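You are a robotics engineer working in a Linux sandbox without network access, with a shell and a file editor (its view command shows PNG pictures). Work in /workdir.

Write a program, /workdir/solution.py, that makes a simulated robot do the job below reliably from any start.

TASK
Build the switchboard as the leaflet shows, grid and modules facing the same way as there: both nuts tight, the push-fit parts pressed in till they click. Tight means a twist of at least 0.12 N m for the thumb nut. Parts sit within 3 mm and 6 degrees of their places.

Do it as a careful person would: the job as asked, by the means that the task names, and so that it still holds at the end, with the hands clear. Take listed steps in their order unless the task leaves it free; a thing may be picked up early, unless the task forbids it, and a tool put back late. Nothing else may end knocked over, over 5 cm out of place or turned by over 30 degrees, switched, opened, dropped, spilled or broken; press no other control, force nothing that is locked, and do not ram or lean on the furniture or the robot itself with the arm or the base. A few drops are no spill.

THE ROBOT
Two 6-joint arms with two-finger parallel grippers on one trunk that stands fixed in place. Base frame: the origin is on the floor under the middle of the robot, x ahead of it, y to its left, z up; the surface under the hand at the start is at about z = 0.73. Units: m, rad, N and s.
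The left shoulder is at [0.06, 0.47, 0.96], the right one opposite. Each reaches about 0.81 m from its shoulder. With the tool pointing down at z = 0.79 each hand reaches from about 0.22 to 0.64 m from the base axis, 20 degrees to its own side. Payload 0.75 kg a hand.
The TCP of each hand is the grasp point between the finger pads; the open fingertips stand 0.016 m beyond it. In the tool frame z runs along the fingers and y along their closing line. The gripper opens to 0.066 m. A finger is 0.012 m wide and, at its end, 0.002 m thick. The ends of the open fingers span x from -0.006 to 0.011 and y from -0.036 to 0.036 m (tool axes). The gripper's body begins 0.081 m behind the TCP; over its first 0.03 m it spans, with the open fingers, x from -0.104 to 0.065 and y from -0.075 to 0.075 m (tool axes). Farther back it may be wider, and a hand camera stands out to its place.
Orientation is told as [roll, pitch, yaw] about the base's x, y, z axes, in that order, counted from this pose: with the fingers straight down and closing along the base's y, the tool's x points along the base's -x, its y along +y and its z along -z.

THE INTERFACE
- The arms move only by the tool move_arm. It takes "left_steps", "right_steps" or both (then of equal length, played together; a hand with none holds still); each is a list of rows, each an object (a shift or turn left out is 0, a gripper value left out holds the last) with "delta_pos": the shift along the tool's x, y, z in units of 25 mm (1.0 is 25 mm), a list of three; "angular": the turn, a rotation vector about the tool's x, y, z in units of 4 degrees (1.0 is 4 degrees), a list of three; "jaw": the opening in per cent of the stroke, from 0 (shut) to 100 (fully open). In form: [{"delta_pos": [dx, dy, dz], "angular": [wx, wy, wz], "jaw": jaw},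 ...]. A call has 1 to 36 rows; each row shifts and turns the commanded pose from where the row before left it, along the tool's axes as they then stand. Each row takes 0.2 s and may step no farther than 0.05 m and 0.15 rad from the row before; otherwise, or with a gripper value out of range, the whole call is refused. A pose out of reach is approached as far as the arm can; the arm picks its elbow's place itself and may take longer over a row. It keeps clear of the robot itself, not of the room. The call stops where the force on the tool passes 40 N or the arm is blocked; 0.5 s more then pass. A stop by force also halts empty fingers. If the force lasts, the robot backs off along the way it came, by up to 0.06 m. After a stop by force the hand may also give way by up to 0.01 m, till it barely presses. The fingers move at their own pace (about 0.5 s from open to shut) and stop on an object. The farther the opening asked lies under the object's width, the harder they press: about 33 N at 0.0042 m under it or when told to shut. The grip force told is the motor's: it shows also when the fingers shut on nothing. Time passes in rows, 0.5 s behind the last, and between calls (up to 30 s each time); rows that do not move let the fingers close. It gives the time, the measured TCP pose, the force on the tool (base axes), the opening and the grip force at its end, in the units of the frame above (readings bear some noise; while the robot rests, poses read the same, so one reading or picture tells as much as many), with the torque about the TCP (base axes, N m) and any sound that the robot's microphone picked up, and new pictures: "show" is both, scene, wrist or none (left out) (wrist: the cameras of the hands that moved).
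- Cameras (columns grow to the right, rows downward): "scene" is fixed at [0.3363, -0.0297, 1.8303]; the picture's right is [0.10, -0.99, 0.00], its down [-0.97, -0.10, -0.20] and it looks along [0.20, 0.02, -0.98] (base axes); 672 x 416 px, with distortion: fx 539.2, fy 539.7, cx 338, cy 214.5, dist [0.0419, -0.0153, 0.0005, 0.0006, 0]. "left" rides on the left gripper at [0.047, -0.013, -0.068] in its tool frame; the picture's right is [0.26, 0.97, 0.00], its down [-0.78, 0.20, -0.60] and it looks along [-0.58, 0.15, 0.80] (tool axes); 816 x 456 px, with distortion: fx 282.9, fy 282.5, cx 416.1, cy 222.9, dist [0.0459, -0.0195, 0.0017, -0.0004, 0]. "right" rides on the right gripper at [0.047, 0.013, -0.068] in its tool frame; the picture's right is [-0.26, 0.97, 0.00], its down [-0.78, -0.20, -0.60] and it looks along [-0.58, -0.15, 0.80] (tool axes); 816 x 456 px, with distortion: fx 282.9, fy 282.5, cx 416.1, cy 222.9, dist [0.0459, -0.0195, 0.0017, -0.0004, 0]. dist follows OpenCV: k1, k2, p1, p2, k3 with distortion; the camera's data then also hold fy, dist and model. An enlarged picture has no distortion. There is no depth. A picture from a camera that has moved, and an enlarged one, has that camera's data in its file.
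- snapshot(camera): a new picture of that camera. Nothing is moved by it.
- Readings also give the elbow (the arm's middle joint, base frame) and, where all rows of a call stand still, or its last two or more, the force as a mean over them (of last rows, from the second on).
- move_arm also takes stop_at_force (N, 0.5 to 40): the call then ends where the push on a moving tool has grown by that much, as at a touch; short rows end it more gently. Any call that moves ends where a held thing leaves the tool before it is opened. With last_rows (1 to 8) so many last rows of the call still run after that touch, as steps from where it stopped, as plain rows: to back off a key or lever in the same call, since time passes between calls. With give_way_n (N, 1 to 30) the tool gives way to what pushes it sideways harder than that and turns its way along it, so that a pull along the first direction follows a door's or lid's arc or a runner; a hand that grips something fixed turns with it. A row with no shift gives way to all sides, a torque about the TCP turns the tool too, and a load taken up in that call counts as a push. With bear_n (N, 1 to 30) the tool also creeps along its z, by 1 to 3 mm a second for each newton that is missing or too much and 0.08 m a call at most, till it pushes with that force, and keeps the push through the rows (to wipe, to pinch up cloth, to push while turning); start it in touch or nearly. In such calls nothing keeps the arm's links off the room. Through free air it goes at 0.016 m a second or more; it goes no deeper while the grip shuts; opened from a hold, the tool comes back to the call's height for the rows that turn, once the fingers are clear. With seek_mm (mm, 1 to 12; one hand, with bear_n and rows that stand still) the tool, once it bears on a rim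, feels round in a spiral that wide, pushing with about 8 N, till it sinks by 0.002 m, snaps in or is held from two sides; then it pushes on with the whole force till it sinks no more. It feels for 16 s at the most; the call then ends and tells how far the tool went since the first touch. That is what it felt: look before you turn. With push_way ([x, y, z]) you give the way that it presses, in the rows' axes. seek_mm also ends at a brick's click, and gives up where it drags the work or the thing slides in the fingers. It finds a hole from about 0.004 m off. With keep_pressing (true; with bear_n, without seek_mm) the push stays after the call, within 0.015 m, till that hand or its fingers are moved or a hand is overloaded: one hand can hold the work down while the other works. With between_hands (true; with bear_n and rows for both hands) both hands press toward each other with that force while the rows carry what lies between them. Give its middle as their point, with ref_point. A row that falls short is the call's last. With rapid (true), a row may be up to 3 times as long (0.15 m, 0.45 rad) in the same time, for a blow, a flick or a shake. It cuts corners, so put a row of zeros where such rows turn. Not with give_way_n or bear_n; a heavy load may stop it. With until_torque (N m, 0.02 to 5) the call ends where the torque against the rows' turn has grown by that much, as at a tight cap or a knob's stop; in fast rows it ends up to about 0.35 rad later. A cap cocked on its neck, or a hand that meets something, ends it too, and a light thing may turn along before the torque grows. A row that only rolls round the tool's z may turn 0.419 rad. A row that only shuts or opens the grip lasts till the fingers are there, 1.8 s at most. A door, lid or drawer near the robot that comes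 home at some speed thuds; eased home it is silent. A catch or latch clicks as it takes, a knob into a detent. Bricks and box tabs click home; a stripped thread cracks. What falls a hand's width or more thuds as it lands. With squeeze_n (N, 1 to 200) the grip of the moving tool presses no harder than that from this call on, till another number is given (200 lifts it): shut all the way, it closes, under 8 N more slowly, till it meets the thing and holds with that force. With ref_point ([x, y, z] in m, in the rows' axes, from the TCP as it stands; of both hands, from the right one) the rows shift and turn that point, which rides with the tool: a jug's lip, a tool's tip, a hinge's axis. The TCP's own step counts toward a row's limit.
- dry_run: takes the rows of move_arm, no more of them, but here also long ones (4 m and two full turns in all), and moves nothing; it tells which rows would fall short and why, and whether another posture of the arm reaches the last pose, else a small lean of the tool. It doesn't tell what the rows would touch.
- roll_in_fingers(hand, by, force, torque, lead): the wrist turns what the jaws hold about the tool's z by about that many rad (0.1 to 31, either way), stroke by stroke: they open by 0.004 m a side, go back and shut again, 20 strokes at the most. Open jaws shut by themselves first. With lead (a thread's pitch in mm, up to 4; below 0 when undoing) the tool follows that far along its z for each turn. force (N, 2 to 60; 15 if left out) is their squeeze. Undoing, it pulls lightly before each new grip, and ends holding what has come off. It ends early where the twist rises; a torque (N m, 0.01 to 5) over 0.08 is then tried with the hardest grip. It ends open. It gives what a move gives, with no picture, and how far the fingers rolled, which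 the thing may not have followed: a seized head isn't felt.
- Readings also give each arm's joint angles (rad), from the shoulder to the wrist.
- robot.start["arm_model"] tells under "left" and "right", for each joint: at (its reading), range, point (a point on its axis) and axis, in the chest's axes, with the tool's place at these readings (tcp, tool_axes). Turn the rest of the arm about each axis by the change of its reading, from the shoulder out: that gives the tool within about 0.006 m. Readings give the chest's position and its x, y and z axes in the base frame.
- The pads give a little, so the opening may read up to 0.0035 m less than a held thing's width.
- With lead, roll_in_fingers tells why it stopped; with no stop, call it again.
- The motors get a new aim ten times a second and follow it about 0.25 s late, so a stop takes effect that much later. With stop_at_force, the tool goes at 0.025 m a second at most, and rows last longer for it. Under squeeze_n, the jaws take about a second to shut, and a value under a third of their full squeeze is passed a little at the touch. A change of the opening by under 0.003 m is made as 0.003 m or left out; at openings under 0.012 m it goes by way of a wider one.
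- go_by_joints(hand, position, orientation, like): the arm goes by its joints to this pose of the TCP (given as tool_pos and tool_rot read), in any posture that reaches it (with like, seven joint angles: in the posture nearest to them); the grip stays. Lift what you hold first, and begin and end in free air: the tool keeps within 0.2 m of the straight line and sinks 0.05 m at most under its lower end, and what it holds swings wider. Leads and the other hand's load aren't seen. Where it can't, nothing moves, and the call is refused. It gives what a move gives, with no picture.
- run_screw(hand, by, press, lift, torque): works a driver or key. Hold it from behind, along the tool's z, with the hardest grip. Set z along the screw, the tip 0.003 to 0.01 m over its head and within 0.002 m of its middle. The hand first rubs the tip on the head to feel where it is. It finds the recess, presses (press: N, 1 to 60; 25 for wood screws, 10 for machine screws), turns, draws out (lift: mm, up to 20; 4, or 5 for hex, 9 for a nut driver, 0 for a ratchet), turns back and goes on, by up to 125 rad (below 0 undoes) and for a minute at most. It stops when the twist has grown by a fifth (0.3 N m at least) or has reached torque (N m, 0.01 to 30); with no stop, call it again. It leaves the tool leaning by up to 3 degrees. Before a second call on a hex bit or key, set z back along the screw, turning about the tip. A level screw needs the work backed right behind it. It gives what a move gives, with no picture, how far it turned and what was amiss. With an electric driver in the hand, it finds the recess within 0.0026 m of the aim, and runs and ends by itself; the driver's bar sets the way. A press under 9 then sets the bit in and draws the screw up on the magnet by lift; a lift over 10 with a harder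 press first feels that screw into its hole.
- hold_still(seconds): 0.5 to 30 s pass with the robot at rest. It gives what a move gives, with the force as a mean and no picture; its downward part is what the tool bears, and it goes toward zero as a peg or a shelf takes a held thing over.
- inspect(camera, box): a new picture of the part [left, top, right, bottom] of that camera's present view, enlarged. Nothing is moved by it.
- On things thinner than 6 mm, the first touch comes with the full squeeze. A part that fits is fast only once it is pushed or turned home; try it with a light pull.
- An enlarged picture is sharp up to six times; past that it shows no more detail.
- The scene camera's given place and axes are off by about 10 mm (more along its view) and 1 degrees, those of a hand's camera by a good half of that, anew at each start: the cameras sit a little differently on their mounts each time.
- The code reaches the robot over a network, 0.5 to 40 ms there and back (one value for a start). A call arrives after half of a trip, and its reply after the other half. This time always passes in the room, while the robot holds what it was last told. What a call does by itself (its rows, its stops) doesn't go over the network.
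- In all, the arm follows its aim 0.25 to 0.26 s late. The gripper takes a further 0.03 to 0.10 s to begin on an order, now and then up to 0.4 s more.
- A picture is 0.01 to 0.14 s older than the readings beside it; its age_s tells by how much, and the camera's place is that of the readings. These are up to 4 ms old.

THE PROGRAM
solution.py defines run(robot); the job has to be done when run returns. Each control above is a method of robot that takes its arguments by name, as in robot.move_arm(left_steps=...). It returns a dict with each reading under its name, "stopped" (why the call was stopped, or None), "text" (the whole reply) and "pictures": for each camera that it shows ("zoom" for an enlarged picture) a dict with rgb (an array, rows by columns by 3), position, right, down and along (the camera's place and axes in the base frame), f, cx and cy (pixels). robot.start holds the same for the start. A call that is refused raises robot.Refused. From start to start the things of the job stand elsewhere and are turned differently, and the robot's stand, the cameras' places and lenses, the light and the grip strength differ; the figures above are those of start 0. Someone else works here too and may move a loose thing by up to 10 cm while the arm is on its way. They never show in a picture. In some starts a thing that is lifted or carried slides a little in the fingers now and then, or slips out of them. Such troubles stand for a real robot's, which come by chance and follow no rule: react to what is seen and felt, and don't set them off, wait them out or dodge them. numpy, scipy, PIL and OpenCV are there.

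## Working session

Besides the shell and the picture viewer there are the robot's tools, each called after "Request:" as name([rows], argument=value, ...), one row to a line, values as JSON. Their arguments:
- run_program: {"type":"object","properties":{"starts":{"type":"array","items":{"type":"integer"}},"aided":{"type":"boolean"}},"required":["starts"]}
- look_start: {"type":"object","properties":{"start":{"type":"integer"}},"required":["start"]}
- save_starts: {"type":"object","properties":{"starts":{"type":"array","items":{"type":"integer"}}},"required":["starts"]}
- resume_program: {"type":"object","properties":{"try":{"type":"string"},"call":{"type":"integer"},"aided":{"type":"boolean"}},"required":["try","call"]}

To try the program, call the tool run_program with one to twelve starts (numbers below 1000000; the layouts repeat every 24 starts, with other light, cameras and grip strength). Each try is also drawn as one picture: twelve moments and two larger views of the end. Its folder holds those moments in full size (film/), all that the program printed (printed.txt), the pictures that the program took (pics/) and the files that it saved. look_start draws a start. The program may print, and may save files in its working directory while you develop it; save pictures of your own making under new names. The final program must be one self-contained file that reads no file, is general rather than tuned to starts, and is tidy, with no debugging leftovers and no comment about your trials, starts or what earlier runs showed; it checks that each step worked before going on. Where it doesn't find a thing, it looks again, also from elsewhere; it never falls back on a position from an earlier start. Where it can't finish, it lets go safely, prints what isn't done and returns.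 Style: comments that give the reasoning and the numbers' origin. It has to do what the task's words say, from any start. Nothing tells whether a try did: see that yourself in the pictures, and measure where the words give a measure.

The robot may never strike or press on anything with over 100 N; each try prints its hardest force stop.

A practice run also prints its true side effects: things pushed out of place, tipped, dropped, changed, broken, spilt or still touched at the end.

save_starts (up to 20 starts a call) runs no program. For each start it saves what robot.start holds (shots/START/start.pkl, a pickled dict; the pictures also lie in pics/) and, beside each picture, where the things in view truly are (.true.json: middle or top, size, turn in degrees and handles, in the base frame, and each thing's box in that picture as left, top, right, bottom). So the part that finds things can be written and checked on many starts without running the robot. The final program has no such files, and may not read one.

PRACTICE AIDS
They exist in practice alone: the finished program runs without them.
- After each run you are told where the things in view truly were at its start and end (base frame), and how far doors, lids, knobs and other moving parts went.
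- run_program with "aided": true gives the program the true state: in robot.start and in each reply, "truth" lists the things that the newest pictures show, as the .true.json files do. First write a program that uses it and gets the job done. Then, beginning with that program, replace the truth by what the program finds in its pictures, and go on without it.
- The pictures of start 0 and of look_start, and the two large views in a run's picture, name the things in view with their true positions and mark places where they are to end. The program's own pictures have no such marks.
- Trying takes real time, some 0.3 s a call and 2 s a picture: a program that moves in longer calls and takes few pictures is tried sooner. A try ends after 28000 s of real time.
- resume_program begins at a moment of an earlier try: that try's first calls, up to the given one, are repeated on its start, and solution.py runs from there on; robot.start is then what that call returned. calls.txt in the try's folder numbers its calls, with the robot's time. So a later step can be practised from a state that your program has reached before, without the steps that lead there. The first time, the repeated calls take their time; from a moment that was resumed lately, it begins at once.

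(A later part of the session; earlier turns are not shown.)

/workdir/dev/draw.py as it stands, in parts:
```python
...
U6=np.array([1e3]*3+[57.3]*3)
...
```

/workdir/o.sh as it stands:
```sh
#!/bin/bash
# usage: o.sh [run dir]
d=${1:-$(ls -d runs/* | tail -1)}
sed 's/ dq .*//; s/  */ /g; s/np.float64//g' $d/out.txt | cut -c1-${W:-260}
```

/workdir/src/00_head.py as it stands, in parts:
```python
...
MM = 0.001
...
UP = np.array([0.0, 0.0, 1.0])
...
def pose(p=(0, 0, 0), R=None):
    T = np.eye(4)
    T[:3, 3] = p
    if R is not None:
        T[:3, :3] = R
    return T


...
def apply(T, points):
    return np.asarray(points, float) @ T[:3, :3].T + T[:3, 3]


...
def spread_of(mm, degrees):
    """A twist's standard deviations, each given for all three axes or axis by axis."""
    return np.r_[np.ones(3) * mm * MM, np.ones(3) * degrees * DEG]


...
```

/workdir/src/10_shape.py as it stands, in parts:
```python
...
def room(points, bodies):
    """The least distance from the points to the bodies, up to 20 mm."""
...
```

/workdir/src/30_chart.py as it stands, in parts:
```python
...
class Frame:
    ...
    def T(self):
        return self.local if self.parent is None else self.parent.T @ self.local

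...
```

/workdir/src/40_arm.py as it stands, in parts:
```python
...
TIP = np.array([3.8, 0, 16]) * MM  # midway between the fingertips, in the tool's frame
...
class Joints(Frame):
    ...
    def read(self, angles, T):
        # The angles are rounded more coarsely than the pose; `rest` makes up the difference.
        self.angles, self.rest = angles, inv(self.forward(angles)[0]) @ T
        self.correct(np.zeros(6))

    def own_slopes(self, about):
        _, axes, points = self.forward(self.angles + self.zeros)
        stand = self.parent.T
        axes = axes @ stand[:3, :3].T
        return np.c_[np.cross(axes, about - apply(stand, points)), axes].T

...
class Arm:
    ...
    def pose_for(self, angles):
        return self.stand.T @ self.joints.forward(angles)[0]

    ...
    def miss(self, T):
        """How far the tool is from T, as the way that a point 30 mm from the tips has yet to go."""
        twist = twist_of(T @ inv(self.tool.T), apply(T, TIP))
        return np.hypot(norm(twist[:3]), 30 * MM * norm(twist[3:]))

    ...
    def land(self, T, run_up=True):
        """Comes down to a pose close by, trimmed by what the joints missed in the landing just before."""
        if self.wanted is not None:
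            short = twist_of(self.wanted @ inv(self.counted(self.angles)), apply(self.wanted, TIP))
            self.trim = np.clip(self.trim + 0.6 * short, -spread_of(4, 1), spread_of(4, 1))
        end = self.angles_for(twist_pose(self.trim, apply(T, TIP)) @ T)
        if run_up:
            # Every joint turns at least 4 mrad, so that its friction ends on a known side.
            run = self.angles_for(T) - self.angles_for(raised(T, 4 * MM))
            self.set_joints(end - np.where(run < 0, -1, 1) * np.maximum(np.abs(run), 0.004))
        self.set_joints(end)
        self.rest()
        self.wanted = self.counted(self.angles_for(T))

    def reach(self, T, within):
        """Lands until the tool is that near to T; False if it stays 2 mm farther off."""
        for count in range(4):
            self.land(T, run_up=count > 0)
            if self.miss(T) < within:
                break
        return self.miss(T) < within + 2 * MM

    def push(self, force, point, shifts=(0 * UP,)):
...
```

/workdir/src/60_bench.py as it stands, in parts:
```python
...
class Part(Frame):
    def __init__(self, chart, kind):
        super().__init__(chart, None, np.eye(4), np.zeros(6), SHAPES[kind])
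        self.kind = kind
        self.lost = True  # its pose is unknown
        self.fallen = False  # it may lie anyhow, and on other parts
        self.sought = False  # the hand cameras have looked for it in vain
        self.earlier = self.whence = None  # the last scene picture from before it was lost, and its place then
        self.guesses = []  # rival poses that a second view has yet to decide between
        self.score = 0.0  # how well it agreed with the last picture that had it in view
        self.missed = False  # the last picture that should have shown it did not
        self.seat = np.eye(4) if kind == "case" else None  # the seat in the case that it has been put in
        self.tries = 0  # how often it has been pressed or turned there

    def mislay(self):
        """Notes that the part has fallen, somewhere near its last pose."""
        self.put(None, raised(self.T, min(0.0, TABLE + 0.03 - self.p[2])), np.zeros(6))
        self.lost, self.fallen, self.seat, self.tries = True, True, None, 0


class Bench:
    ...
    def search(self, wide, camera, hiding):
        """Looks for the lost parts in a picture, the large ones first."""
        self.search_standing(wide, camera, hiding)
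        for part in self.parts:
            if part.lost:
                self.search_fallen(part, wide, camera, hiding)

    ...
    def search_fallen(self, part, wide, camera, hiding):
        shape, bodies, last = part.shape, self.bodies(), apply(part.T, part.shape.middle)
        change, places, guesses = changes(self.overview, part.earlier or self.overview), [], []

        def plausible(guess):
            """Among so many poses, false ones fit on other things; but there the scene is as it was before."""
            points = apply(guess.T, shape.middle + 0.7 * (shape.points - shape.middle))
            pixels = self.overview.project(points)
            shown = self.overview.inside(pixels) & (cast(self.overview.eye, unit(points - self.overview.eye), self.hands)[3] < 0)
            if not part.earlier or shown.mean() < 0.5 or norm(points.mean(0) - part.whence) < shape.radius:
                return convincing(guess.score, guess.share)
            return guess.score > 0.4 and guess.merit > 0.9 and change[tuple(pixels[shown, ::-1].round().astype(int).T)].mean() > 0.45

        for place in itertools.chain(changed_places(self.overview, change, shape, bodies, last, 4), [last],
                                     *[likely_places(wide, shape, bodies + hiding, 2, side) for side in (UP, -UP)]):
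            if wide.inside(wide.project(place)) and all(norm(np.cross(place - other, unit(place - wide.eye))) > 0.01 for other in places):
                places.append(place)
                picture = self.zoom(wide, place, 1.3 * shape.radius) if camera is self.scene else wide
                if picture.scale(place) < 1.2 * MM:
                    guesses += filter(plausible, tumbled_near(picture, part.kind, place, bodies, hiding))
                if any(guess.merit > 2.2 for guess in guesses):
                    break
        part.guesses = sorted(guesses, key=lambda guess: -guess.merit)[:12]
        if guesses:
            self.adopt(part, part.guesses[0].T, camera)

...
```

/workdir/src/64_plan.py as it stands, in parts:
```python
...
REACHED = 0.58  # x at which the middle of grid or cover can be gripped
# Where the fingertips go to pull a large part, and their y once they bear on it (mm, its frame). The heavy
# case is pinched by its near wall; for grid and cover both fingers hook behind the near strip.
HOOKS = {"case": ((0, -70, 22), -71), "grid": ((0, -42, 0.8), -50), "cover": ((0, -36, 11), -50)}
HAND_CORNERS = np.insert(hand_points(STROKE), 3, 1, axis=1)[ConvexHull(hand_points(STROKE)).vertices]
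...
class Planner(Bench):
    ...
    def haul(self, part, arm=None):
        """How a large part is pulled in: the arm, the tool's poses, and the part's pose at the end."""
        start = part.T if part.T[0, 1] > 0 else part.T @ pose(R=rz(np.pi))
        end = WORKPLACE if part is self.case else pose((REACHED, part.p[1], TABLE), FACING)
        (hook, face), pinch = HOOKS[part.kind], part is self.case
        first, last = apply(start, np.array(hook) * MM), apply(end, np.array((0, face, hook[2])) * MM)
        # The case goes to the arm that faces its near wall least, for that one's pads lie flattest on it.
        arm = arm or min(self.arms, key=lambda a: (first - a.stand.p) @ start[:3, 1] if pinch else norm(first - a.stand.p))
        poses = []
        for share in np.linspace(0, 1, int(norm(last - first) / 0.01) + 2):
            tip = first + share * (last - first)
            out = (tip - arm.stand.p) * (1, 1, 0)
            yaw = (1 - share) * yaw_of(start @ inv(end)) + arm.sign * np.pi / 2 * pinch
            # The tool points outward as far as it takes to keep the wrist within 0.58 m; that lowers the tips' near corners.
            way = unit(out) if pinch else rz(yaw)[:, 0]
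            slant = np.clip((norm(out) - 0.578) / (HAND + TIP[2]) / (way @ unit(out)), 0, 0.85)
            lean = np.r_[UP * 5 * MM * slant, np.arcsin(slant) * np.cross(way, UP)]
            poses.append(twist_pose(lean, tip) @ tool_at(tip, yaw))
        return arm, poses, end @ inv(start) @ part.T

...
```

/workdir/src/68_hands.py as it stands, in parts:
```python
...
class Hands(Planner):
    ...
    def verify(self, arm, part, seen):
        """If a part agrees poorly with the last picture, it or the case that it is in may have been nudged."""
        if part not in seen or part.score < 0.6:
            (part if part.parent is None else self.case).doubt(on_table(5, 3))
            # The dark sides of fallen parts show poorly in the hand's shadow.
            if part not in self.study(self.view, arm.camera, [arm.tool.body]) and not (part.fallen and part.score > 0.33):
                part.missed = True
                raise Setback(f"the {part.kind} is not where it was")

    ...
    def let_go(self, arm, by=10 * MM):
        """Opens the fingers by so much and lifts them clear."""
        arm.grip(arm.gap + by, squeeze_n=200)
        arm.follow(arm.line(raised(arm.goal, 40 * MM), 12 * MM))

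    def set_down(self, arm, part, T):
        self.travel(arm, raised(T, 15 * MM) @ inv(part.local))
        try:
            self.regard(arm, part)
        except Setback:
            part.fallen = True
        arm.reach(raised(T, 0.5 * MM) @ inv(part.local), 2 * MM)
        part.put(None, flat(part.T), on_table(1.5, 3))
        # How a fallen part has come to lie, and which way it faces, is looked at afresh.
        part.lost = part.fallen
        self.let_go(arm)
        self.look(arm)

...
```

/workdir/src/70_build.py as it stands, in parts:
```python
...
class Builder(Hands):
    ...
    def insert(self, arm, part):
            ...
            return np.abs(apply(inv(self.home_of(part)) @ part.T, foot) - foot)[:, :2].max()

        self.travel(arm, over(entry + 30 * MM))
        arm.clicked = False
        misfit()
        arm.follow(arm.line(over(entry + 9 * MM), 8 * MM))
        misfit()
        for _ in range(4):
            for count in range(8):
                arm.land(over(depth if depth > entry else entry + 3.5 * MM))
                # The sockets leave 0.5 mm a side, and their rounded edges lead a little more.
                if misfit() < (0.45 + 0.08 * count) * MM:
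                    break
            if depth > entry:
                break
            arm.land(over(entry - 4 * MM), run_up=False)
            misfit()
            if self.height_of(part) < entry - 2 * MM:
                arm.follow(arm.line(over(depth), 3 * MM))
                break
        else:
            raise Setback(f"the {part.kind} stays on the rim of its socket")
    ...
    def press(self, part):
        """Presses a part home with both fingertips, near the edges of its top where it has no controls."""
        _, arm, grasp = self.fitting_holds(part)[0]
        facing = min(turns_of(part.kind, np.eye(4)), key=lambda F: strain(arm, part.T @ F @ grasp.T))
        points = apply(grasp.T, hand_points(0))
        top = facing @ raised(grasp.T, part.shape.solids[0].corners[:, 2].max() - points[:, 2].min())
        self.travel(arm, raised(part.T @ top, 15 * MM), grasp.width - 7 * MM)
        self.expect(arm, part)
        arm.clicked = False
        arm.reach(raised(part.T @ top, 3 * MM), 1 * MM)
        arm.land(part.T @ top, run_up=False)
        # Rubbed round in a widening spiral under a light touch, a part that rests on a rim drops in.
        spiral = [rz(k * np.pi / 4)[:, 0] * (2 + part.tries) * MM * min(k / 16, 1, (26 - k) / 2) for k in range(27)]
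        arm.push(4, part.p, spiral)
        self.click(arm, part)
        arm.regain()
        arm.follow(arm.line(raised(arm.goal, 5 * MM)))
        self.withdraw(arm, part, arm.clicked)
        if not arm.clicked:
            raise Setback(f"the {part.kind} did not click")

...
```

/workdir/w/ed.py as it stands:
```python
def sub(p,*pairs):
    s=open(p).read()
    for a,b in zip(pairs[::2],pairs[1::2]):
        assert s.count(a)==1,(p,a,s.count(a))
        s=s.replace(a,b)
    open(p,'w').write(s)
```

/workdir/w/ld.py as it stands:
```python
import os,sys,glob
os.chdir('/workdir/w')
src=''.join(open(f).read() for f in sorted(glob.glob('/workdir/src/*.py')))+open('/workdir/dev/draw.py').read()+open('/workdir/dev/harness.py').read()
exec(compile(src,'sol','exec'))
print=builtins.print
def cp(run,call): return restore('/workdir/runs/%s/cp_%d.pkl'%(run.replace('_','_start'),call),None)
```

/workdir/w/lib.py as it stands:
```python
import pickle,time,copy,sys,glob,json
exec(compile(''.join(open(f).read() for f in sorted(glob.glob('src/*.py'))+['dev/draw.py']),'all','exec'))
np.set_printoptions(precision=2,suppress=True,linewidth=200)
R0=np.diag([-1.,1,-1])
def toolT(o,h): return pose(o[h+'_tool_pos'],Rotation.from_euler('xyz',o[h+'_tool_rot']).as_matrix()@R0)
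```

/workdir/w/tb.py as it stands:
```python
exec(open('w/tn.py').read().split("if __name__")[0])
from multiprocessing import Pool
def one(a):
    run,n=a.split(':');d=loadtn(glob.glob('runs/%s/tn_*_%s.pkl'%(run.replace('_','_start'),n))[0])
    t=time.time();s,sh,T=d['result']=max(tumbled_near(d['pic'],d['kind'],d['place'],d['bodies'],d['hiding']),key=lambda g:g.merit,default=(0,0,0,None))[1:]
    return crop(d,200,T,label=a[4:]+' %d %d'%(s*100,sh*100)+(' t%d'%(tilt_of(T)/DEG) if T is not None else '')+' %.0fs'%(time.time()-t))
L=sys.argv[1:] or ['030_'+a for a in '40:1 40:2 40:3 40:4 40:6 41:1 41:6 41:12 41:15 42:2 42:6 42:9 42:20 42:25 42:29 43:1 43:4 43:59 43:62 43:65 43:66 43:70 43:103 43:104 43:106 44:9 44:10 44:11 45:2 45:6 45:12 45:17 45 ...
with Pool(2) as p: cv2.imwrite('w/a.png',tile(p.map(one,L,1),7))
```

```bash
cd /workdir && cat > w/t.py <<'EOF'
exec(open('/workdir/w/ld.py').read())
J=cp('034_50',1285)
def lands(run):
    for l in open('/workdir/runs/%s/out.txt'%run):
        if ' land ' in l:
            g=lambda k:np.array(re.search(k+r' \[(.*?)\]',l).group(1).split(),float)
            arm=J.arms[l.split()[3]=='r'];q=g('dq');arm.joints.angles=q-arm.joints.zeros
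            S=arm.joints.own_slopes(apply(arm.pose_for(q),TIP))
            yield int(l.split()[0]),arm.side[0],np.linalg.solve(S,(g('miss')-g('trim'))/U6)*1e3,g('F'),q,np.linalg.solve(S,g('trim')/U6)*1e3
for c,s,e,F,q,tr in lands('034_start50'):
    if 625<c<642 or 1226<c<1250: print(c,s,np.round(e,1),np.round(tr,1))
for r in range(48,56):
    L=list(lands('034_start%d'%r))
    for side in 'lr':
        D=np.array([b[2]-a[2] for a,b in zip(L,L[1:]) if a[1]==b[1]==side and b[0]-a[0]==4 and np.abs(a[4]-b[4]).max()<.02])
        print(r,side,len(D),np.sqrt((D**2).mean(0)/2),end=' | ')
    print()
EOF
python w/t.py 2>&1 | grep -v Warn
```

```text
  print(r,side,len(D),np.sqrt((D**2).mean(0)/2),end=' | ')
  ret = ret.dtype.type(ret / rcount)
631 l [ 3.9 -0.6  2.3 10.4 -2.  -1.8] [-0.  0.  0.  0. -0. -0.]
634 l [-0.2 -0.3  0.7  2.4 -3.2 -3.3] [-2.5  0.9 -2.6 -5.8  2.5  0.7]
637 l [ 1.4 -0.3 -1.  -2.2 -2.2  4.3] [-0.8  0.4 -1.2 -4.1  2.6  1.5]
640 l [-1.1  0.3  9.   2.2 -5.9 -5.8] [-0.8 -0.7  2.1 -1.2 -0.  -0.1]
1228 r [-1.1  3.5 -2.3  1.6  6.3 -3.2] [ 0. -0.  0.  0.  0. -0.]
1232 r [ 0.3  0.   2.6  2.9 -3.1 -1.1] [ 0.8 -2.9  2.6 -1.1 -4.7  2.7]
1236 r [ 0.8  1.4 -2.1  0.1  0.7 -0.9] [-0.3 -0.7 -2.  -1.7  1.6  0.6]
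1240 r [ 0.2  4.6 -2.7 -2.7  5.  -1.9] [-0.7 -0.8 -0.3  0.   1.1 -0.6]
1244 r [-1.2  3.1 -1.3  0.8  0.8 -3.3] [-0.2 -3.7  2.1  1.6 -3.8  2.4]
1248 r [ 0.9 -0.2  8.  -2.4 -7.3 -0.4] [-0.1 -3.   1.2  2.1 -1.2  0.7]
48 l 3 [1.61 1.38 3.79 3.37 3.38 5.93] | 48 r 0 nan | 
49 l 11 [1.26 0.97 2.74 3.05 3.1  2.79] | 49 r 7 [0.86 2.13 4.28 3.5  4.88 3.08] | 
50 l 11 [0.61 1.88 3.22 2.02 2.7  1.86] | 50 r 12 [0.82 1.77 2.9  2.51 2.55 2.14] | 
51 l 7 [1.04 2.27 2.42 1.46 3.16 2.23] | 51 r 2 [0.33 3.4  6.99 1.09 6.11 1.69] | 
52 l 8 [0.67 1.92 4.31 1.65 4.27 1.94] | 52 r 11 [0.83 1.04 3.53 1.41 3.18 2.22] | 
53 l 3 [0.83 1.5  1.9  1.36 2.89 1.19] | 53 r 12 [1.29 1.97 3.8  3.88 3.46 2.85] | 
54 l 1 [0.88 1.42 4.74 1.53 4.68 1.55] | 54 r 2 [0.43 1.54 3.68 2.43 3.13 3.56] | 
55 l 10 [1.15 2.01 2.96 2.49 2.32 1.71] | 55 r 16 [0.77 1.64 3.32 2.09 3.42 2.85] | 
```

```bash
cd /workdir && cat > w/e.py <<'EOF'
exec(open('/workdir/w/ed.py').read())
sub('/workdir/src/40_arm.py','''            self.trim = np.clip(self.trim + 0.6 * short, -spread_of(4, 1), spread_of(4, 1))''',
'''            # The first miss is mostly bias, the later ones mostly scatter.
            self.trim = np.clip(self.trim + (0.35 if self.trim.any() else 0.6) * short, -spread_of(4, 1), spread_of(4, 1))''',
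'''        for count in range(4):
            self.land(T, run_up=count > 0)
            if self.miss(T) < within:
                break
        return self.miss(T) < within + 2 * MM
''','''        for count in range(8):
            self.land(T, run_up=count > 0)
            if self.miss(T) < within + 0.4 * MM * max(0, count - 2):
                return True
        return False
''')
sub('/workdir/src/70_build.py','(2 + part.tries) * MM * min(k / 16, 1, (26 - k) / 2) for k in range(27)','min(k / 4, 5, 2.5 * (28 - k)) * MM for k in range(29)')
sub('/workdir/src/64_plan.py','''# Where the fingertips go to pull a large part, and their y once they bear on it (mm, its frame). The heavy
# case is pinched by its near wall; for grid and cover both fingers hook behind the near strip.
HOOKS = {"case": ((0, -70, 22), -71), "grid": ((0, -42, 0.8), -50), "cover": ((0, -36, 11), -50)}''',
'''# Where the fingertips are set to pull a large part, and where they are aimed in the pull (mm, its frame). The
# heavy case is pinched by its near wall; for grid and cover both fingers hook behind the near strip. The pull
# lifts the soft arm by up to 4 mm, which is all of the grid's thickness, so there they are aimed lower.
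HOOKS = {"case": ((0, -70, 22), (0, -71, 22)), "grid": ((0, -42, 1), (0, -50, -2.5)), "cover": ((0, -36, 11), (0, -50, 10))}''',
'''        (hook, face), pinch = HOOKS[part.kind], part is self.case
        first, last = apply(start, np.array(hook) * MM), apply(end, np.array((0, face, hook[2])) * MM)
''','''        first, last = (apply(T, np.array(hook) * MM) for T, hook in zip((start, end), HOOKS[part.kind]))
        pinch = part is self.case
''','''            tip = first + share * (last - first)
''','''            tip = first + (share, share, share > 0) * (last - first)
''')
EOF
python w/e.py; cat src/25_search.py
```

```text
# --------------------------------------------------------------------------------------
# Searching: colour suggests places, the outline confirms one, the markings tell which
# part it is and which way it faces.
# --------------------------------------------------------------------------------------

Guess = collections.namedtuple("Guess", "merit score share T")
CELL = 4 * MM
# The table between the robot's stand, the leaflet and the two walls.
FIELD = np.stack(np.meshgrid(np.arange(0.18, 0.82, CELL), np.arange(-0.6, 0.6, CELL), indexing="ij"), -1)
# Parts that have the same outline, and the turns (degrees) that leave it as it is.
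LOOKALIKES = [(WIDE, (0, 90, 180, 270)), (("switch", "pilot", "fuse"), (0, 180)), (BARS, (0,)),
              (("case",), (0, 180)), (("grid",), (0, 180))]


def tone(colour):
    """Colours on a scale where light only adds a constant; gloss and shade count less than hue."""
    level = np.log(np.asarray(colour, float) + 15)
    return level - 0.6 * level.mean(-1, keepdims=True)


def likely_places(picture, shape, bodies, count, side=UP):
    """Points over the table where a patch has the size and colour of the shape's side and is none of the bodies."""
    top = lattice(0.6 * shape.low * (1, 1, 0), 0.6 * shape.high * (1, 1, 0), shape.radius / 20)
    depth, paint = shape.cast(UP, unit(top - UP))[0], shape.cast(side, unit(top - side))[1]
    hit = np.isfinite(depth)
    wanted = np.median(tone(paint[hit]), axis=0) - tone(TABLE_GREY)
    points = np.dstack([FIELD, np.full(FIELD.shape[:2], TABLE + 1 - np.median(depth[hit]))])
    pixels = picture.project(points)
    rays = unit(points - picture.eye).reshape(-1, 3)
    free = picture.inside(pixels) & (cast(picture.eye, rays, bodies)[3] < 0).reshape(FIELD.shape[:2])
    free = cv2.erode(free.astype(np.uint8), np.ones((3, 3))) > 0
    if free.sum() < 500:
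        return []
    tones = tone(picture.sample(pixels))
    # The table is the smooth surface that most of the cells follow.
    x, y = np.moveaxis(FIELD - (0.5, 0), -1, 0)
    terms = np.dstack([x ** i * y ** j for i in range(3) for j in range(3)])
    A, b = terms[free][::5], tones[free][::5]
    off = b - np.percentile(b, 60, axis=0)
    for width in 0.2, 0.15, 0.1, 0.07:
        weight = 1 / (1 + (norm(off)[:, None] / width) ** 2)
        table = np.linalg.lstsq(A * weight, b * weight, rcond=None)[0]
        off = b - A @ table
    tones -= terms @ table
    share = tones @ wanted / (wanted @ wanted)
    liking = np.clip(np.minimum(share, 1) - norm(tones - share[..., None] * wanted) / norm(wanted), 0, 1) * free
    size = shape.radius / 2.5 / CELL
    liking = cv2.GaussianBlur(liking, (0, 0), size) - cv2.GaussianBlur(liking, (0, 0), 3 * size)
    peaks = (liking >= cv2.dilate(liking, np.ones((7, 7)))) & (liking > 0.02)
    return points[peaks][np.argsort(-liking[peaks])[:count]]


def changes(picture, earlier):
    """How much each pixel differs from an earlier picture, from 0 (by grain alone) to 1."""
    change = tone(picture.blurred(1)) - tone(earlier.blurred(1))
    return np.clip((norm(change - np.median(change, axis=(0, 1))) - 0.04) / 0.1, 0, 1)


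def changed_places(picture, change, shape, bodies, near, count):
    """Points on table and bodies round `near` where a patch of the shape's size has changed."""
    change = cv2.GaussianBlur(change, (0, 0), shape.radius / 2.5 / picture.scale(near))
    rows, columns = np.nonzero((change >= cv2.dilate(change, np.ones((9, 9)))) & (change > 0.1))
    if not len(rows):
        return []
    rays = picture.rays(np.c_[columns, rows])
    points = picture.eye + rays * cast(picture.eye, rays, bodies)[0][:, None]
    return points[np.argsort(-change[rows, columns] / (1 + (norm(points - near) / 0.15) ** 2))[:count]]


def outline_near(picture, kind, place, others):
    """The best fit of a part that stands on the table near this place: its score and its pose."""
    shape, found = SHAPES[kind], []
    radius = min(10 * MM + 0.7 * shape.radius, 55 * MM)
    # Which edges show depends on the turn, so they are worked out anew every 30 degrees.
    for yaw in [0] if kind in ROUND else range(-165, 0, 30):
        T = pose((*place[:2], TABLE), rz(yaw * DEG))
        turns = [0.0] if kind in ROUND else np.arange(-12.5, 15, 5) * DEG
        found += [(score, D @ T) for score, D in slide(Edges(picture, shape, T, others), radius, turns, 2)]
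    found = sorted(found, key=lambda f: -f[0])[:3]
    spreads = [on_table(1.5 + 0.03 * shape.radius / MM, 2), on_table(1, 1)]
    return max([settle(picture, shape, T, spreads, others) for score, T in found if score > 0.15] + [(0.0, None)],
               key=lambda f: f[0])


def likeness(picture, bodies, others):
    """For each of some rival bodies: the share that it explains of the colours in and round them all."""
    shape, T = bodies[0]
    outline = picture.project(np.vstack([apply(T, shape.hull) for shape, T in bodies]))
    pace = min(shape.radius / 30, 2 * MM) / picture.scale(T[:3, 3])
    low, high = np.maximum(outline.min(0) - 6 * pace, 0), np.minimum(outline.max(0) + 6 * pace, picture.size - 1)
    if (high - low).min() < 12 * pace:
        return np.zeros(len(bodies))
    pixels = np.stack(np.meshgrid(*[np.arange(a, b, pace) for a, b in zip(low, high)]), -1)
    rays = picture.rays(pixels)
    casts = [cast(picture.eye, rays, [body, *others]) for body in bodies]
    which = np.array([hit[3] for hit in casts]).reshape(-1, *pixels.shape[:2])
    near = (cv2.dilate((which == 0).any(0).astype(np.uint8), np.ones((9, 9))) > 0) & (which <= 0).any(0)
    if (which[0] == 0).sum() < max(100, 0.5 * (cast(picture.eye, rays, bodies[:1])[3] == 0).sum()):
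        return np.zeros(len(bodies))
    blur = max(1.0, 0.9 / pace)
    seen, shares = tone(picture.sample(pixels, max(0.5, 0.9 * pace)))[near], []
    for _, paint, light, _ in casts:
        looks = [tone(cv2.GaussianBlur(look.reshape(*near.shape, 3), (0, 0), blur))[near] for look in looks_of(paint, light)]
        shares.append(max(1 - (seen - look).var(0).sum() / (seen.var(0).sum() + look.var(0).sum()) for look in looks))
    return np.array(shares)


def convincing(score, share):
    """True parts score 0.65 and more and have a likeness of 0.55 and more; false ones up to 0.6 and 0.4."""
    return score > 0.52 and share > 0.35 and score + share > 1.15


def identify(picture, kind, T, others, alone=False):
    """The kind (or this one alone) and facing that suit an outline best: edge score, likeness, kind and pose."""
    kinds, turns = next((group for group in LOOKALIKES if kind in group[0]), ((kind,), (0,)))
    # Pilot and fuse look the same both ways round, and keep the facing that they have.
    options = [(other, T @ pose(R=rz(angle * DEG))) for other in ([kind] if alone else kinds) for angle in turns
               if not (angle and other in ("pilot", "fuse"))]
    bodies = [(SHAPES[other], turned) for other, turned in options]
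    scores = np.array([settle(picture, *body, [spread_of(4, 1)], others)[0] for body in bodies])
    shares = likeness(picture, bodies, others)
    best = (scores + shares).argmax()
    return scores[best], shares[best], *options[best]


def lodged(shape, T, eye, bodies):
    """The pose slid along the line of sight until the shape rests on what is behind it."""
    middle, points = apply(T, shape.middle), apply(T, np.vstack([shape.hull, shape.points[::3]]))
    ray = unit(middle - eye)
    ahead = min(cast(eye, ray[None], bodies)[0][0] - norm(middle - eye), (TABLE - points[:, 2].min()) / ray[2])
    steps = ahead - np.arange(0, 0.07, 1.5 * MM)
    return pose(ray * next((step for step in steps if room(points + step * ray, bodies) > -1.5 * MM), 0)) @ T


def judged(picture, shape, fits, others):
    """Guesses for rival fits; their merit counts the colours twice, for edges favour the pose that shows fewest."""
    shares = likeness(picture, [(shape, T) for _, T in fits], others) if fits else []
    return [Guess(score + 2 * share, score, share, T) for (score, T), share in zip(fits, shares)]


def tumbled_near(picture, kind, place, bodies, hiding):
    """Guesses for a part that lies anyhow and on anything near this place."""
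    shape, others, fits = SHAPES[kind], bodies + hiding, []

    def propped(T):
        return room(apply(T, shape.points), bodies) < 1.5 * MM

    def starts(ups, count):
        """The most promising poses with one of these directions up."""
        found = []
        for up in ups:
            # A nut is the same both ways up; the wide plates can only come to lie a little aslant.
            if kind in ROUND and (up[1] or up[0] < 0) or up[2] < (0.1 if kind in LARGE else 0 if kind == "nut" else -1):
                continue
            rest = shape.lying(np.multiply(up, (1, 1, 6 if kind in LARGE else 1)))
            for yaw in [0] if kind in ROUND and not up[0] else range(0, 360, 30):
                R = rz(yaw * DEG) @ rest[:3, :3]
                T = lodged(shape, pose(place - R @ shape.middle, R), picture.eye, bodies)
                slid = slide(Edges(picture, shape, T, others), 8 * MM + 0.5 * shape.radius, np.array([-10, 0, 10]) * DEG)
                found += [(score, lodged(shape, D @ T, picture.eye, bodies)) for score, D in slid if score > 0.15]
        return [T for _, T in sorted(found, key=lambda f: -f[0])[:count]]

    def try_aslant(T):
        for degrees in 12, 5:
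            T = lodged(shape, settle(picture, shape, T, [spread_of(degrees / 4, degrees)], others)[1], picture.eye, bodies)
        if propped(T):
            # With three more ways to move, a wrong pose fits better too, so it has to win by a margin.
            score, T = settle(picture, shape, T, [spread_of(1, 2)], others)
            fits.append((score - 0.12, T))

    # Upside down, the regulator leans on its shaft by 22 degrees, a switch on its rocker by 6.
    overturned = {"regulator": 0.4 * AXES[:4], "switch": 0.1 * AXES[2:3]}.get(kind, 0 * AXES[:1]) - UP
    for T in itertools.chain(*[starts([up], 4) for up in [*AXES[:5], *overturned]]):
        score, level = settle(picture, shape, T, [on_table(3, 5), on_table(1, 1)], others)
        if stands(level) and score > 0.3:
            score, _, _, level = identify(picture, kind, level, others, alone=True)
        fits.append((score, level))
        if propped(T):
            try_aslant(T)
    if any(own.distance(apply(inv(T), [place])) < 1.5 * shape.radius for own, T in bodies):
        for T in starts([up for up in itertools.product((-1, 0, 1), repeat=3) if np.abs(up).sum() > 1], 12):
            try_aslant(T)
    # A part that is cut off by the picture's edge would fit in many ways.
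    fits = [fit for fit in fits if picture.inside(picture.project(apply(fit[1], shape.points))).mean() > 0.85]
    return judged(picture, shape, sorted(fits, key=lambda fit: -fit[0])[:12], others)
```

```bash
cd /workdir && W=170 ./o.sh runs/033_start40 | awk '$1>=290 && $1<=480' | grep -E '##|adopt|TRUTH|tumbled' | cut -c1-150 | head -40
```

```text
 293 256.3 ## examine regulator@(563,-209)
 295 274.7 adopt regulator [ 564. -210. 749.] up [0. 0. 1.]
 296 274.7 TRUTH fan regulator [0.563, -0.208, 0.749] -152.0 0 [0.73, 0.768]
 296 274.7 TRUTH regulator knob [0.487, -0.283, 0.737] -110.0 0 [0.73, 0.744]
 296 274.7 ## RECOVERED regulator 0
 296 274.7 ## pick knob@(488,-284) right c0.0 lean0 w24
 310 292.4 ## TOSSED knob
 310 292.4 ## survey
 319 298.7 tumbled 10 knob [ 491. -287. 727.] 3 5 [ 485. -298. 737.] tilt 179 TRUE [([0.457, -0.251, 0.737], 180)] 0s
 320 298.7 tumbled 11 knob [ 460. -252. 727.] 86 70 [ 459. -253. 737.] tilt 179 TRUE [([0.457, -0.251, 0.737], 180)] 0s
 320 298.7 adopt knob [ 459. -253. 737.] up [-0. -0. -1.]
 320 298.7 ## search ['knob'] still lost []
 326 298.7 ## examine knob@(458,-252)
 328 303.1 adopt knob [ 459. -253. 737.] up [-0. -0. -1.]
 329 303.1 TRUTH regulator knob [0.457, -0.251, 0.737] 120.0 180 [0.73, 0.744]
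 329 303.1 ## pick knob@(458,-252) right c3.8 lean142 w23
 338 314.0 ## set_down right knob@(459,-252) [ 327. -194. 742.]
 345 325.0 ## survey
 354 330.5 tumbled 12 knob [ 329. -200. 727.] 70 74 [ 330. -199. 742.] tilt 89 TRUE [([0.33, -0.197, 0.742], 93)] 0s
 355 330.5 tumbled 13 knob [ 490. -287. 727.] 3 4 [ 485. -298. 737.] tilt 179 TRUE [] 0s
 356 330.5 tumbled 14 knob [ 363. -535. 727.] 0 0 TRUE [] 0s
 357 330.5 tumbled 15 knob [ 309. -540. 727.] 0 0 TRUE [] 0s
 358 330.5 tumbled 16 knob [816. -24. 744.] 21 8 [823. -39. 742.] tilt 89 TRUE [] 0s
 359 330.5 tumbled 17 knob [816. 148. 744.] 32 17 [823. 161. 737.] tilt 179 TRUE [] 0s
 359 330.5 adopt knob [ 330. -199. 742.] up [ 1. -0. 0.]
 359 330.5 ## search ['knob'] still lost []
 365 330.5 ## examine knob@(333,-204)
 367 336.8 adopt knob [ 330. -198. 742.] up [1. 0. 0.]
 368 336.8 TRUTH regulator knob [0.33, -0.197, 0.742] 163.0 93 [0.729, 0.756]
 368 336.8 ## pick knob@(333,-204) right c3.7 lean52 w23
 380 351.7 ## set_down right knob@(332,-202) [ 310. -200. 730.]
 396 371.2 ## survey
 405 378.2 tumbled 18 knob [ 308. -196. 727.] 87 58 [ 308. -198. 737.] tilt 179 TRUE [([0.307, -0.196, 0.737], 180)] 0s
 406 378.2 tumbled 19 knob [ 491. -287. 727.] 3 4 [ 485. -298. 737.] tilt 179 TRUE [] 0s
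 407 378.2 tumbled 20 knob [ 362. -535. 727.] 0 0 TRUE [] 0s
 408 378.2 tumbled 21 knob [ 336. -529. 727.] 0 0 TRUE [] 0s
 409 378.2 tumbled 22 knob [816. 8. 744.] 36 11 [825. 18. 742.] tilt 89 TRUE [] 0s
 410 378.2 tumbled 23 knob [816. 168. 744.] 31 17 [823. 161. 737.] tilt 179 TRUE [] 0s
 410 378.2 adopt knob [ 308. -198. 737.] up [ 0. -0. -1.]
 410 378.2 ## search ['knob'] still lost []
```

```bash
cd /workdir && W=170 ./o.sh runs/033_start40 | awk '$1>=329 && $1<=720' | grep -E 'HELD|## set_down|TRUTH' | sed 's/look \[[^]]*\]//' | cut -c1-130 | head -24; python w/show.py 033_start40 340,345r,367,379 2 2 200 60 620 330
```

```text
 329 303.1 TRUTH regulator knob [0.457, -0.251, 0.737] 120.0 180 [0.73, 0.744]
 338 314.0  reg:89 fus:85 kno:95 nut:79 HELD [ 9.6 0.1 10.3 179.7 37.3 120.2]
 338 314.0 ## set_down right knob@(459,-252) [ 327. -194. 742.]
 340 320.6  cov:74 reg:92 pil:84 fus:90 kno:79 nut:78 nut:68 HELD [ 9.4 0. 10.9 179.5 37.5 120.3]
 368 336.8 TRUTH regulator knob [0.33, -0.197, 0.742] 163.0 93 [0.729, 0.756]
 380 351.7  cas:76 reg:79 bla:60 kno:44 nut:64 nut:68 HELD [ 10.3 -0. 20.4 -0.6 52.6 -179.2]
 380 351.7  cas:77 reg:77 bla:59 kno:56 nut:64 nut:68 HELD [ 8.5 0.8 18.6 0.6 38. 179.9]
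 380 351.7 ## set_down right knob@(332,-202) [ 310. -200. 730.]
 382 358.3  out:82 kno:65 HELD [ 8.4 0.8 18.8 1. 38.5 179.7]
 420 384.1 TRUTH regulator knob [0.307, -0.196, 0.737] 152.0 180 [0.73, 0.744]
 432 396.9  kno:96 HELD [ 8.4 0.1 10.3 -179.7 37.8 179.9]
 432 396.9 ## set_down right knob@(307,-196) [ 327. -194. 742.]
 434 403.5  cov:75 reg:93 pil:88 fus:93 kno:82 nut:79 nut:66 HELD [ 8.1 0. 10.9 -180. 38.1 -179.9]
 457 418.3 TRUTH regulator knob [0.33, -0.196, 0.742] 39.0 93 [0.726, 0.759]
 472 435.4  cas:73 reg:78 bla:60 kno:41 nut:65 nut:76 HELD [ 9.3 -0. 20.1 -0.1 52.6 -179.7]
 472 435.4  cas:74 reg:79 bla:58 kno:61 nut:65 nut:76 HELD [ 7.8 0.8 17.4 -0.8 38.4 -179.4]
 472 435.4 ## set_down right knob@(331,-202) [ 330. -200. 730.]
 474 441.8  out:91 swi:95 kno:72 HELD [ 7.8 0.9 17.4 -0.4 38.7 -179.6]
 512 467.7 TRUTH regulator knob [0.326, -0.195, 0.737] 132.0 180 [0.73, 0.744]
 524 480.7  kno:97 HELD [ 8.9 0.2 10.2 -179.9 37.6 179.7]
 524 480.7 ## set_down right knob@(327,-196) [ 327. -194. 742.]
 526 487.3  cov:76 reg:93 pil:88 fus:90 kno:79 nut:77 nut:67 HELD [ 8.6 0.1 10.9 179.9 37.9 179.8]
 550 501.8 TRUTH regulator knob [0.326, -0.199, 0.742] 34.0 93 [0.724, 0.76]
 559 513.8  cas:77 reg:78 bla:60 kno:39 nut:65 nut:72 HELD [ 9.9 -0. 20.3 -0.5 52.7 -179.1]Traceback (most recent call last):
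  File "/workdir/w/show.py", line 19, in <module>
    ims=[drawn(run,L[int(c.rstrip('r'))],k,c.endswith('r')) for c in cs]
                   ~^^^^^^^^^^^^^^^^^^^^
KeyError: 379
```

```bash
cd /workdir && W=170 ./o.sh runs/033_start43 | awk '$1>=60 && $1<=135' | grep -E '## [^s]|adopt|tumbled.*TRUE \[\(|SETB|swi:' | sed 's/look \[[^]]*\]//' | grep -vE 'cas:|gri:'| cut -c1-150 | head -24
```

```text
 64 59.9 ## TOSSED switch
 68 64.2  out:67 out:92 swi:96 swi:93 red:91 bla:88
 72 64.2 tumbled 2 switch [432. 112. 727.] 65 63 [426. 109. 774.] tilt 174 TRUE [([0.431, 0.113, 0.745], 174)] 8s
 77 64.2 adopt switch [426. 109. 774.] up [-0. 0.1 -1. ]
 79 64.2  out:91 out:91 swi:68 swi:95 swi:94 red:92 bla:89
 81 64.2 ## examine switch@(424,110)
 83 94.0 adopt switch [425. 114. 774.] up [-0. 0.1 -1. ]
 84 94.0 ## pick switch@(421,115) left c4.7 lean135 w44
 86 100.0 SETBACK the switch is not where it was
 86 100.0 ## free_hands
 92 108.3  out:97 out:91 swi:65 swi:95 swi:95 red:91 bla:89
 95 108.3 ## pick switch@(423,108) left c4.7 lean135 w44
 97 114.9 SETBACK the switch is not where it was
 97 114.9 ## free_hands
 103 123.4  out:97 out:91 swi:66 swi:95 swi:94 red:92 bla:89
 106 123.4 ## pick switch@(423,108) left c4.7 lean135 w44
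 108 130.0 SETBACK the switch is not where it was
 108 130.0 ## free_hands
 114 138.5  out:97 out:91 swi:52 swi:95 swi:94 red:92 bla:89
 117 138.5 ## pick switch@(423,108) left c6.0 lean128 w44
 119 145.4 SETBACK the switch is not where it was
 119 145.4 ## free_hands
 125 154.3  out:97 out:91 swi:52 swi:95 swi:94 red:92 bla:89
 128 154.3 ## pick switch@(423,108) right c7.0 lean135 w44
```

```bash
cd /workdir && python w/multi.py 4 330 033_40:367:knob:r 033_40:367:knob 033_40:380:knob:r 033_40:380:knob 033_43:83:switch:r 033_43:83:switch 033_43:86:switch:r 033_43:86:switch 2>&1 | tail -3; cat w/multi.py | head -20
```

```text
# multi.py cols size run:call:kind[:r] ...   crops round the named part
exec(open('w/show.py').read().split("if __name__")[0])
n,size=int(sys.argv[1]),int(sys.argv[2]);ims=[]
for a in sys.argv[3:]:
    run,call,kind,*raw=a.split(':');run=glob.glob('runs/'+run.replace('_','_start'))[0][5:]
    l=next(l for l in load(run) if 'pic' in l and l['call']==int(call));pic=getpic(run,l)
    c=[(s if s is not None else 9,T) for k,T,s in l['parts'] if k and k.startswith(kind)]
    if c:
        T=min(c,key=lambda c:c[0])[1];kk=next(k for k in SHAPES if k.startswith(kind));px=np.clip(pic.project(apply(T,SHAPES[kk].hull)),0,pic.size);m=(px.min(0)+px.max(0))/2;h=np.ptp(px,axis=0).max()*.6+8
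    else: m=pic.size/2;h=pic.size[0]/2
    k=size/2/h;im=drawn(run,l,k,bool(raw))
    ims.append(cv2.putText(cv2.warpAffine(im,np.array([[1,0,round(size/2-m[0]*k)],[0,1,round(size/2-m[1]*k)]],float),(size,size)),a,(4,16),0,.5,(0,255,255)))
cv2.imwrite('w/a.png',tile(ims,n))
```

View /workdir/w/a.png

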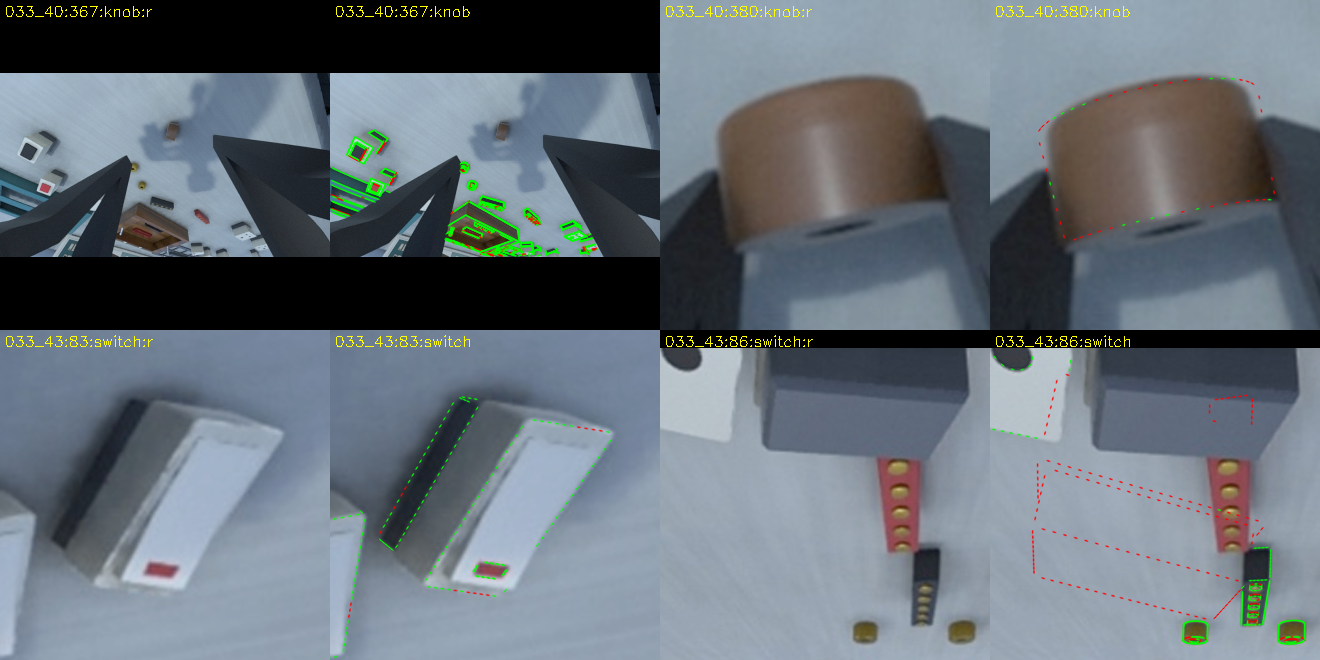

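```bash
cd /workdir && cat > w/e.py <<'EOF'
exec(open('/workdir/w/ed.py').read())
sub('/workdir/src/25_search.py','''    return pose(ray * next((step for step in steps if room(points + step * ray, bodies) > -1.5 * MM), 0)) @ T
''','''    # A rough pose close beside a body cuts into it by some mm, and is not to be lifted onto it for that.
    fitting = (step for step in steps if room(points + step * ray, bodies) > (-5 if step == ahead else -1.5) * MM)
    return pose(ray * next(fitting, 0)) @ T
''')
sub('/workdir/src/60_bench.py','''        self.guesses = []  # rival''','''        self.laid = 0 * UP  # where its top pointed as it was set down; a knob on its side hardly shows that
        self.guesses = []  # rival''','''        self.lost, self.fallen, self.seat, self.tries = True, True, None, 0
''','''        self.lost, self.fallen, self.laid, self.seat, self.tries = True, True, 0 * UP, None, 0
''','''        part.guesses = sorted(guesses, key=lambda guess: -guess.merit)[:12]
''','''        guesses = [guess._replace(merit=guess.merit + 0.3 * guess.T[:3, 2] @ part.laid) for guess in guesses]
        part.guesses = sorted(guesses, key=lambda guess: -guess.merit)[:12]
''')
sub('/workdir/src/68_hands.py','''                part.missed = True
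                raise''','''                part.missed, part.lost = True, part.fallen
                raise''','''        part.lost = part.fallen
        self.let_go(arm)''','''        part.lost, part.laid = part.fallen, T[:3, 2]
        self.let_go(arm)''')
EOF
python w/e.py; OMP_NUM_THREADS=1 timeout 200 python w/tb.py 033_43:2 033_43:7 033_43:8 2>&1 | cut -c1-200; cat src/30_chart.py
```

```text
# --------------------------------------------------------------------------------------
# The chart: one Kalman filter over the parts' poses and the errors of arms and cameras.
# Every picture improves all of them, so the motors' readings come to give the true pose.
# --------------------------------------------------------------------------------------

AGREES = 0.47  # a body in its true pose scores 0.6 to 0.9, one that is 9 mm off 0.1 to 0.4


class Frame:
    """An uncertain pose that rides on a parent (None: the table); errors are in its own axes."""

    def __init__(self, chart, parent, T, spread, shape=None):
        self.chart, self.shape = chart, shape
        self.slot = slice(len(chart.P), len(chart.P) + 6)
        chart.frames.append(self)
        chart.P = np.pad(chart.P, (0, 6))
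        self.put(parent, T, spread)

    def put(self, parent, T, spread):
        """Forgets what was known of the frame and sets it at T."""
        self.parent = parent
        self.local = T if parent is None else inv(parent.T) @ T
        self.chart.P[self.slot] = self.chart.P[:, self.slot] = 0
        self.doubt(spread)

    def doubt(self, spread, axes=np.eye(3)):
        """Adds to the frame's uncertainty, along the table's axes or those given."""
        R = np.kron(np.eye(2), self.T[:3, :3].T @ axes)
        self.chart.P[self.slot, self.slot] += R * spread ** 2 @ R.T

    @property
    def T(self):
        return self.local if self.parent is None else self.parent.T @ self.local

    @property
    def p(self):
        return self.T[:3, 3]

    @property
    def body(self):
        return self.shape, self.T

    def own_slopes(self, about):
        T = self.T
        R = T[:3, :3]
        return np.block([[R, np.cross(R.T, about - T[:3, 3]).T], [np.zeros((3, 3)), R]])

    def slopes(self, about):
        """The frame's twist about a point for a unit of each error in the chart."""
        A = np.zeros((6, len(self.chart.P))) if self.parent is None else self.parent.slopes(about)
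        A[:, self.slot] = self.own_slopes(about)
        return A

    def correct(self, change):
        self.local = self.local @ pose(change[:3], turn(change[3:]))


class Chart:
    def __init__(self):
        self.frames, self.P = [], np.zeros((0, 0))

    def tie(self, frame, camera):
        """Notes that the frame was placed by this camera's picture, and so shares the camera's errors."""
        A = frame.slopes(frame.p) - camera.slopes(frame.p)
        H = np.vstack([np.cross(unit(frame.p - camera.p), A[:3].T).T / MM, A[5] / (2 * DEG)])
        PH = self.P @ H.T
        self.P -= PH @ np.linalg.solve(H @ PH + np.eye(4), PH.T)

    def learn(self, picture, camera, frames, hiding=()):
        """Corrects the chart by those frames that agree with the picture; gives each one's score."""
        picture.T = camera.T
        bodies = {frame: frame.body for frame in frames}
        sets = {frame: Edges(picture, *bodies[frame], [bodies[f] for f in frames if f is not frame] + list(hiding))
                for frame in frames}
        sets = {frame: edges for frame, edges in sets.items() if edges.weight.sum() >= 16}
        scores = {}
        while sets:
            A = np.vstack([frame.slopes(edges.about) - camera.slopes(edges.about) for frame, edges in sets.items()])
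            PA = self.P @ A.T
            fit = Fit(list(sets.values()), A @ PA, coarse=True)
            scores.update(zip(sets, fit.scores))
            if min(fit.scores) > AGREES:
                change = PA @ fit.pull
                for frame in self.frames:
                    frame.correct(change[frame.slot])
                self.P -= PA @ fit.gain @ PA.T
                self.P = (self.P + self.P.T) / 2
                picture.T = camera.T
                break
            sets = {frame: edges for frame, edges in sets.items() if scores[frame] > AGREES}
        return scores
```

```bash
cd /workdir && awk '/^def slide/,/^def settle|^class /' src/20_vision.py | head -50; grep -n "^def \|^class \|    def " src/20_vision.py src/10_shape.py | cut -c1-140
```

```text
def slide(edges, radius, turns=(0.0,), keep=1):
    """Coarse search: the best motions along the table (within `radius`, by these turns) with their scores."""
    picture, about = edges.picture, edges.about
    if len(edges) < 6:
        return []
    pace = max(1.0, max(1.2 * MM, radius / 14) / picture.scale(about))
    pick = np.arange(0, len(edges), 1 + len(edges) // 160)
    middle = picture.project(about)
    span = int(np.ceil(radius / picture.scale(about) / pace))
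    placed = [edges.placed(np.r_[0, 0, 0, 0, 0, a])[1:] for a in turns]
    extent = min(max(np.abs(p[pick] - middle).max() for p, _ in placed), 2 * picture.size.max())
    half = int(extent / pace) + span + 3
    lattice = middle + pace * np.stack(np.meshgrid(*[np.arange(-half, half + 1)] * 2), -1)
    patch = np.log(picture.sample(lattice, 0.7 * pace) + 15)
    slope = np.concatenate(np.gradient(patch, axis=(1, 0)), 2) * picture.inside(lattice)[..., None]
    slope = slope.reshape(-1, 6)
    shifts = np.array([s for s in itertools.product(range(-span, span + 1), repeat=2) if np.hypot(*s) <= span + 0.5])
    hues = np.unique(edges.hues[:, pick], axis=0)
    weight = edges.weight[pick] / edges.weight[pick].sum()
    stride = np.array([1, 2 * half + 1])
    scores = []
    for pixels, normals in placed:
        cells = np.clip(np.round((pixels[pick] - middle) / pace).astype(int) + half, span, 2 * half - span)
        wanted = (normals[pick, :, None] * hues[:, :, None]).reshape(len(hues), -1, 6).astype(np.float32)
        response = np.einsum("nkc,hnc->hnk", slope[(cells @ stride)[:, None] + shifts @ stride], wanted).max(0)
        scores.append(weight @ np.clip(response / 0.22, -0.5, 1))
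    scores, found = np.array(scores), []
    for _ in range(keep):
        i, j = np.unravel_index(scores.argmax(), scores.shape)
        ray = picture.rays(middle + pace * shifts[j])[0]
        there = picture.eye + ray * (about[2] - picture.eye[2]) / min(ray[2], -0.05)
        found.append((float(scores[i, j]), twist_pose(np.r_[there - about, 0, 0, turns[i]], about)))
        scores[np.ix_(np.abs(wrap(np.array(turns) - turns[i])) < 25 * DEG, norm(shifts - shifts[j]) < 2.5)] = -1
    return found


def settle(picture, shape, T, spreads, others=()):
src/20_vision.py:5:class Picture:
src/20_vision.py:6:    def __init__(self, data):
src/20_vision.py:17:    def eye(self):
src/20_vision.py:20:    def project(self, points):
src/20_vision.py:31:    def rays(self, pixels):
src/20_vision.py:36:    def inside(self, pixels, margin=2):
src/20_vision.py:39:    def scale(self, point):
src/20_vision.py:43:    def blurred(self, sigma):
src/20_vision.py:49:    def sample(self, pixels, sigma=0.7):
src/20_vision.py:55:def cast(eye, rays, bodies):
src/20_vision.py:74:def looks_of(paint, light):
src/20_vision.py:80:def contrast(a, b):
src/20_vision.py:84:class Edges:
src/20_vision.py:87:    def __init__(self, picture, shape, T, others=()):
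src/20_vision.py:113:    def __len__(self):
src/20_vision.py:116:    def placed(self, twist):
src/20_vision.py:124:    def slopes(self, points, pixels, normals):
src/20_vision.py:129:    def measure(self, twist, reach):
src/20_vision.py:151:    def facing(self):
src/20_vision.py:156:    def score(self, clear, miss):
src/20_vision.py:164:class Fit:
src/20_vision.py:167:    def __init__(self, sets, spread, coarse=False):
src/20_vision.py:212:def slide(edges, radius, turns=(0.0,), keep=1):
src/20_vision.py:248:def settle(picture, shape, T, spreads, others=()):
src/10_shape.py:5:class Solid:
src/10_shape.py:8:    def __init__(self, corners, colour, lines=(), rings=()):
src/10_shape.py:16:def prism(outline, z0, z1, colour):
src/10_shape.py:21:def box(x, y, wide, deep, z0, z1, colour, bevel=0.0, corner=0.0):
src/10_shape.py:23:    def ring(z, inset):
src/10_shape.py:33:def cylinder(x, y, across, z0, z1, colour, bevel=0.0, taper=0.0):
src/10_shape.py:43:class Shape:
src/10_shape.py:44:    def __init__(self, solids, spacing):
src/10_shape.py:74:    def edges(self, eye):
src/10_shape.py:87:    def cast(self, eye, rays):
src/10_shape.py:100:    def lying(self, up):
src/10_shape.py:105:    def distance(self, points):
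src/10_shape.py:111:def room(points, bodies):
```

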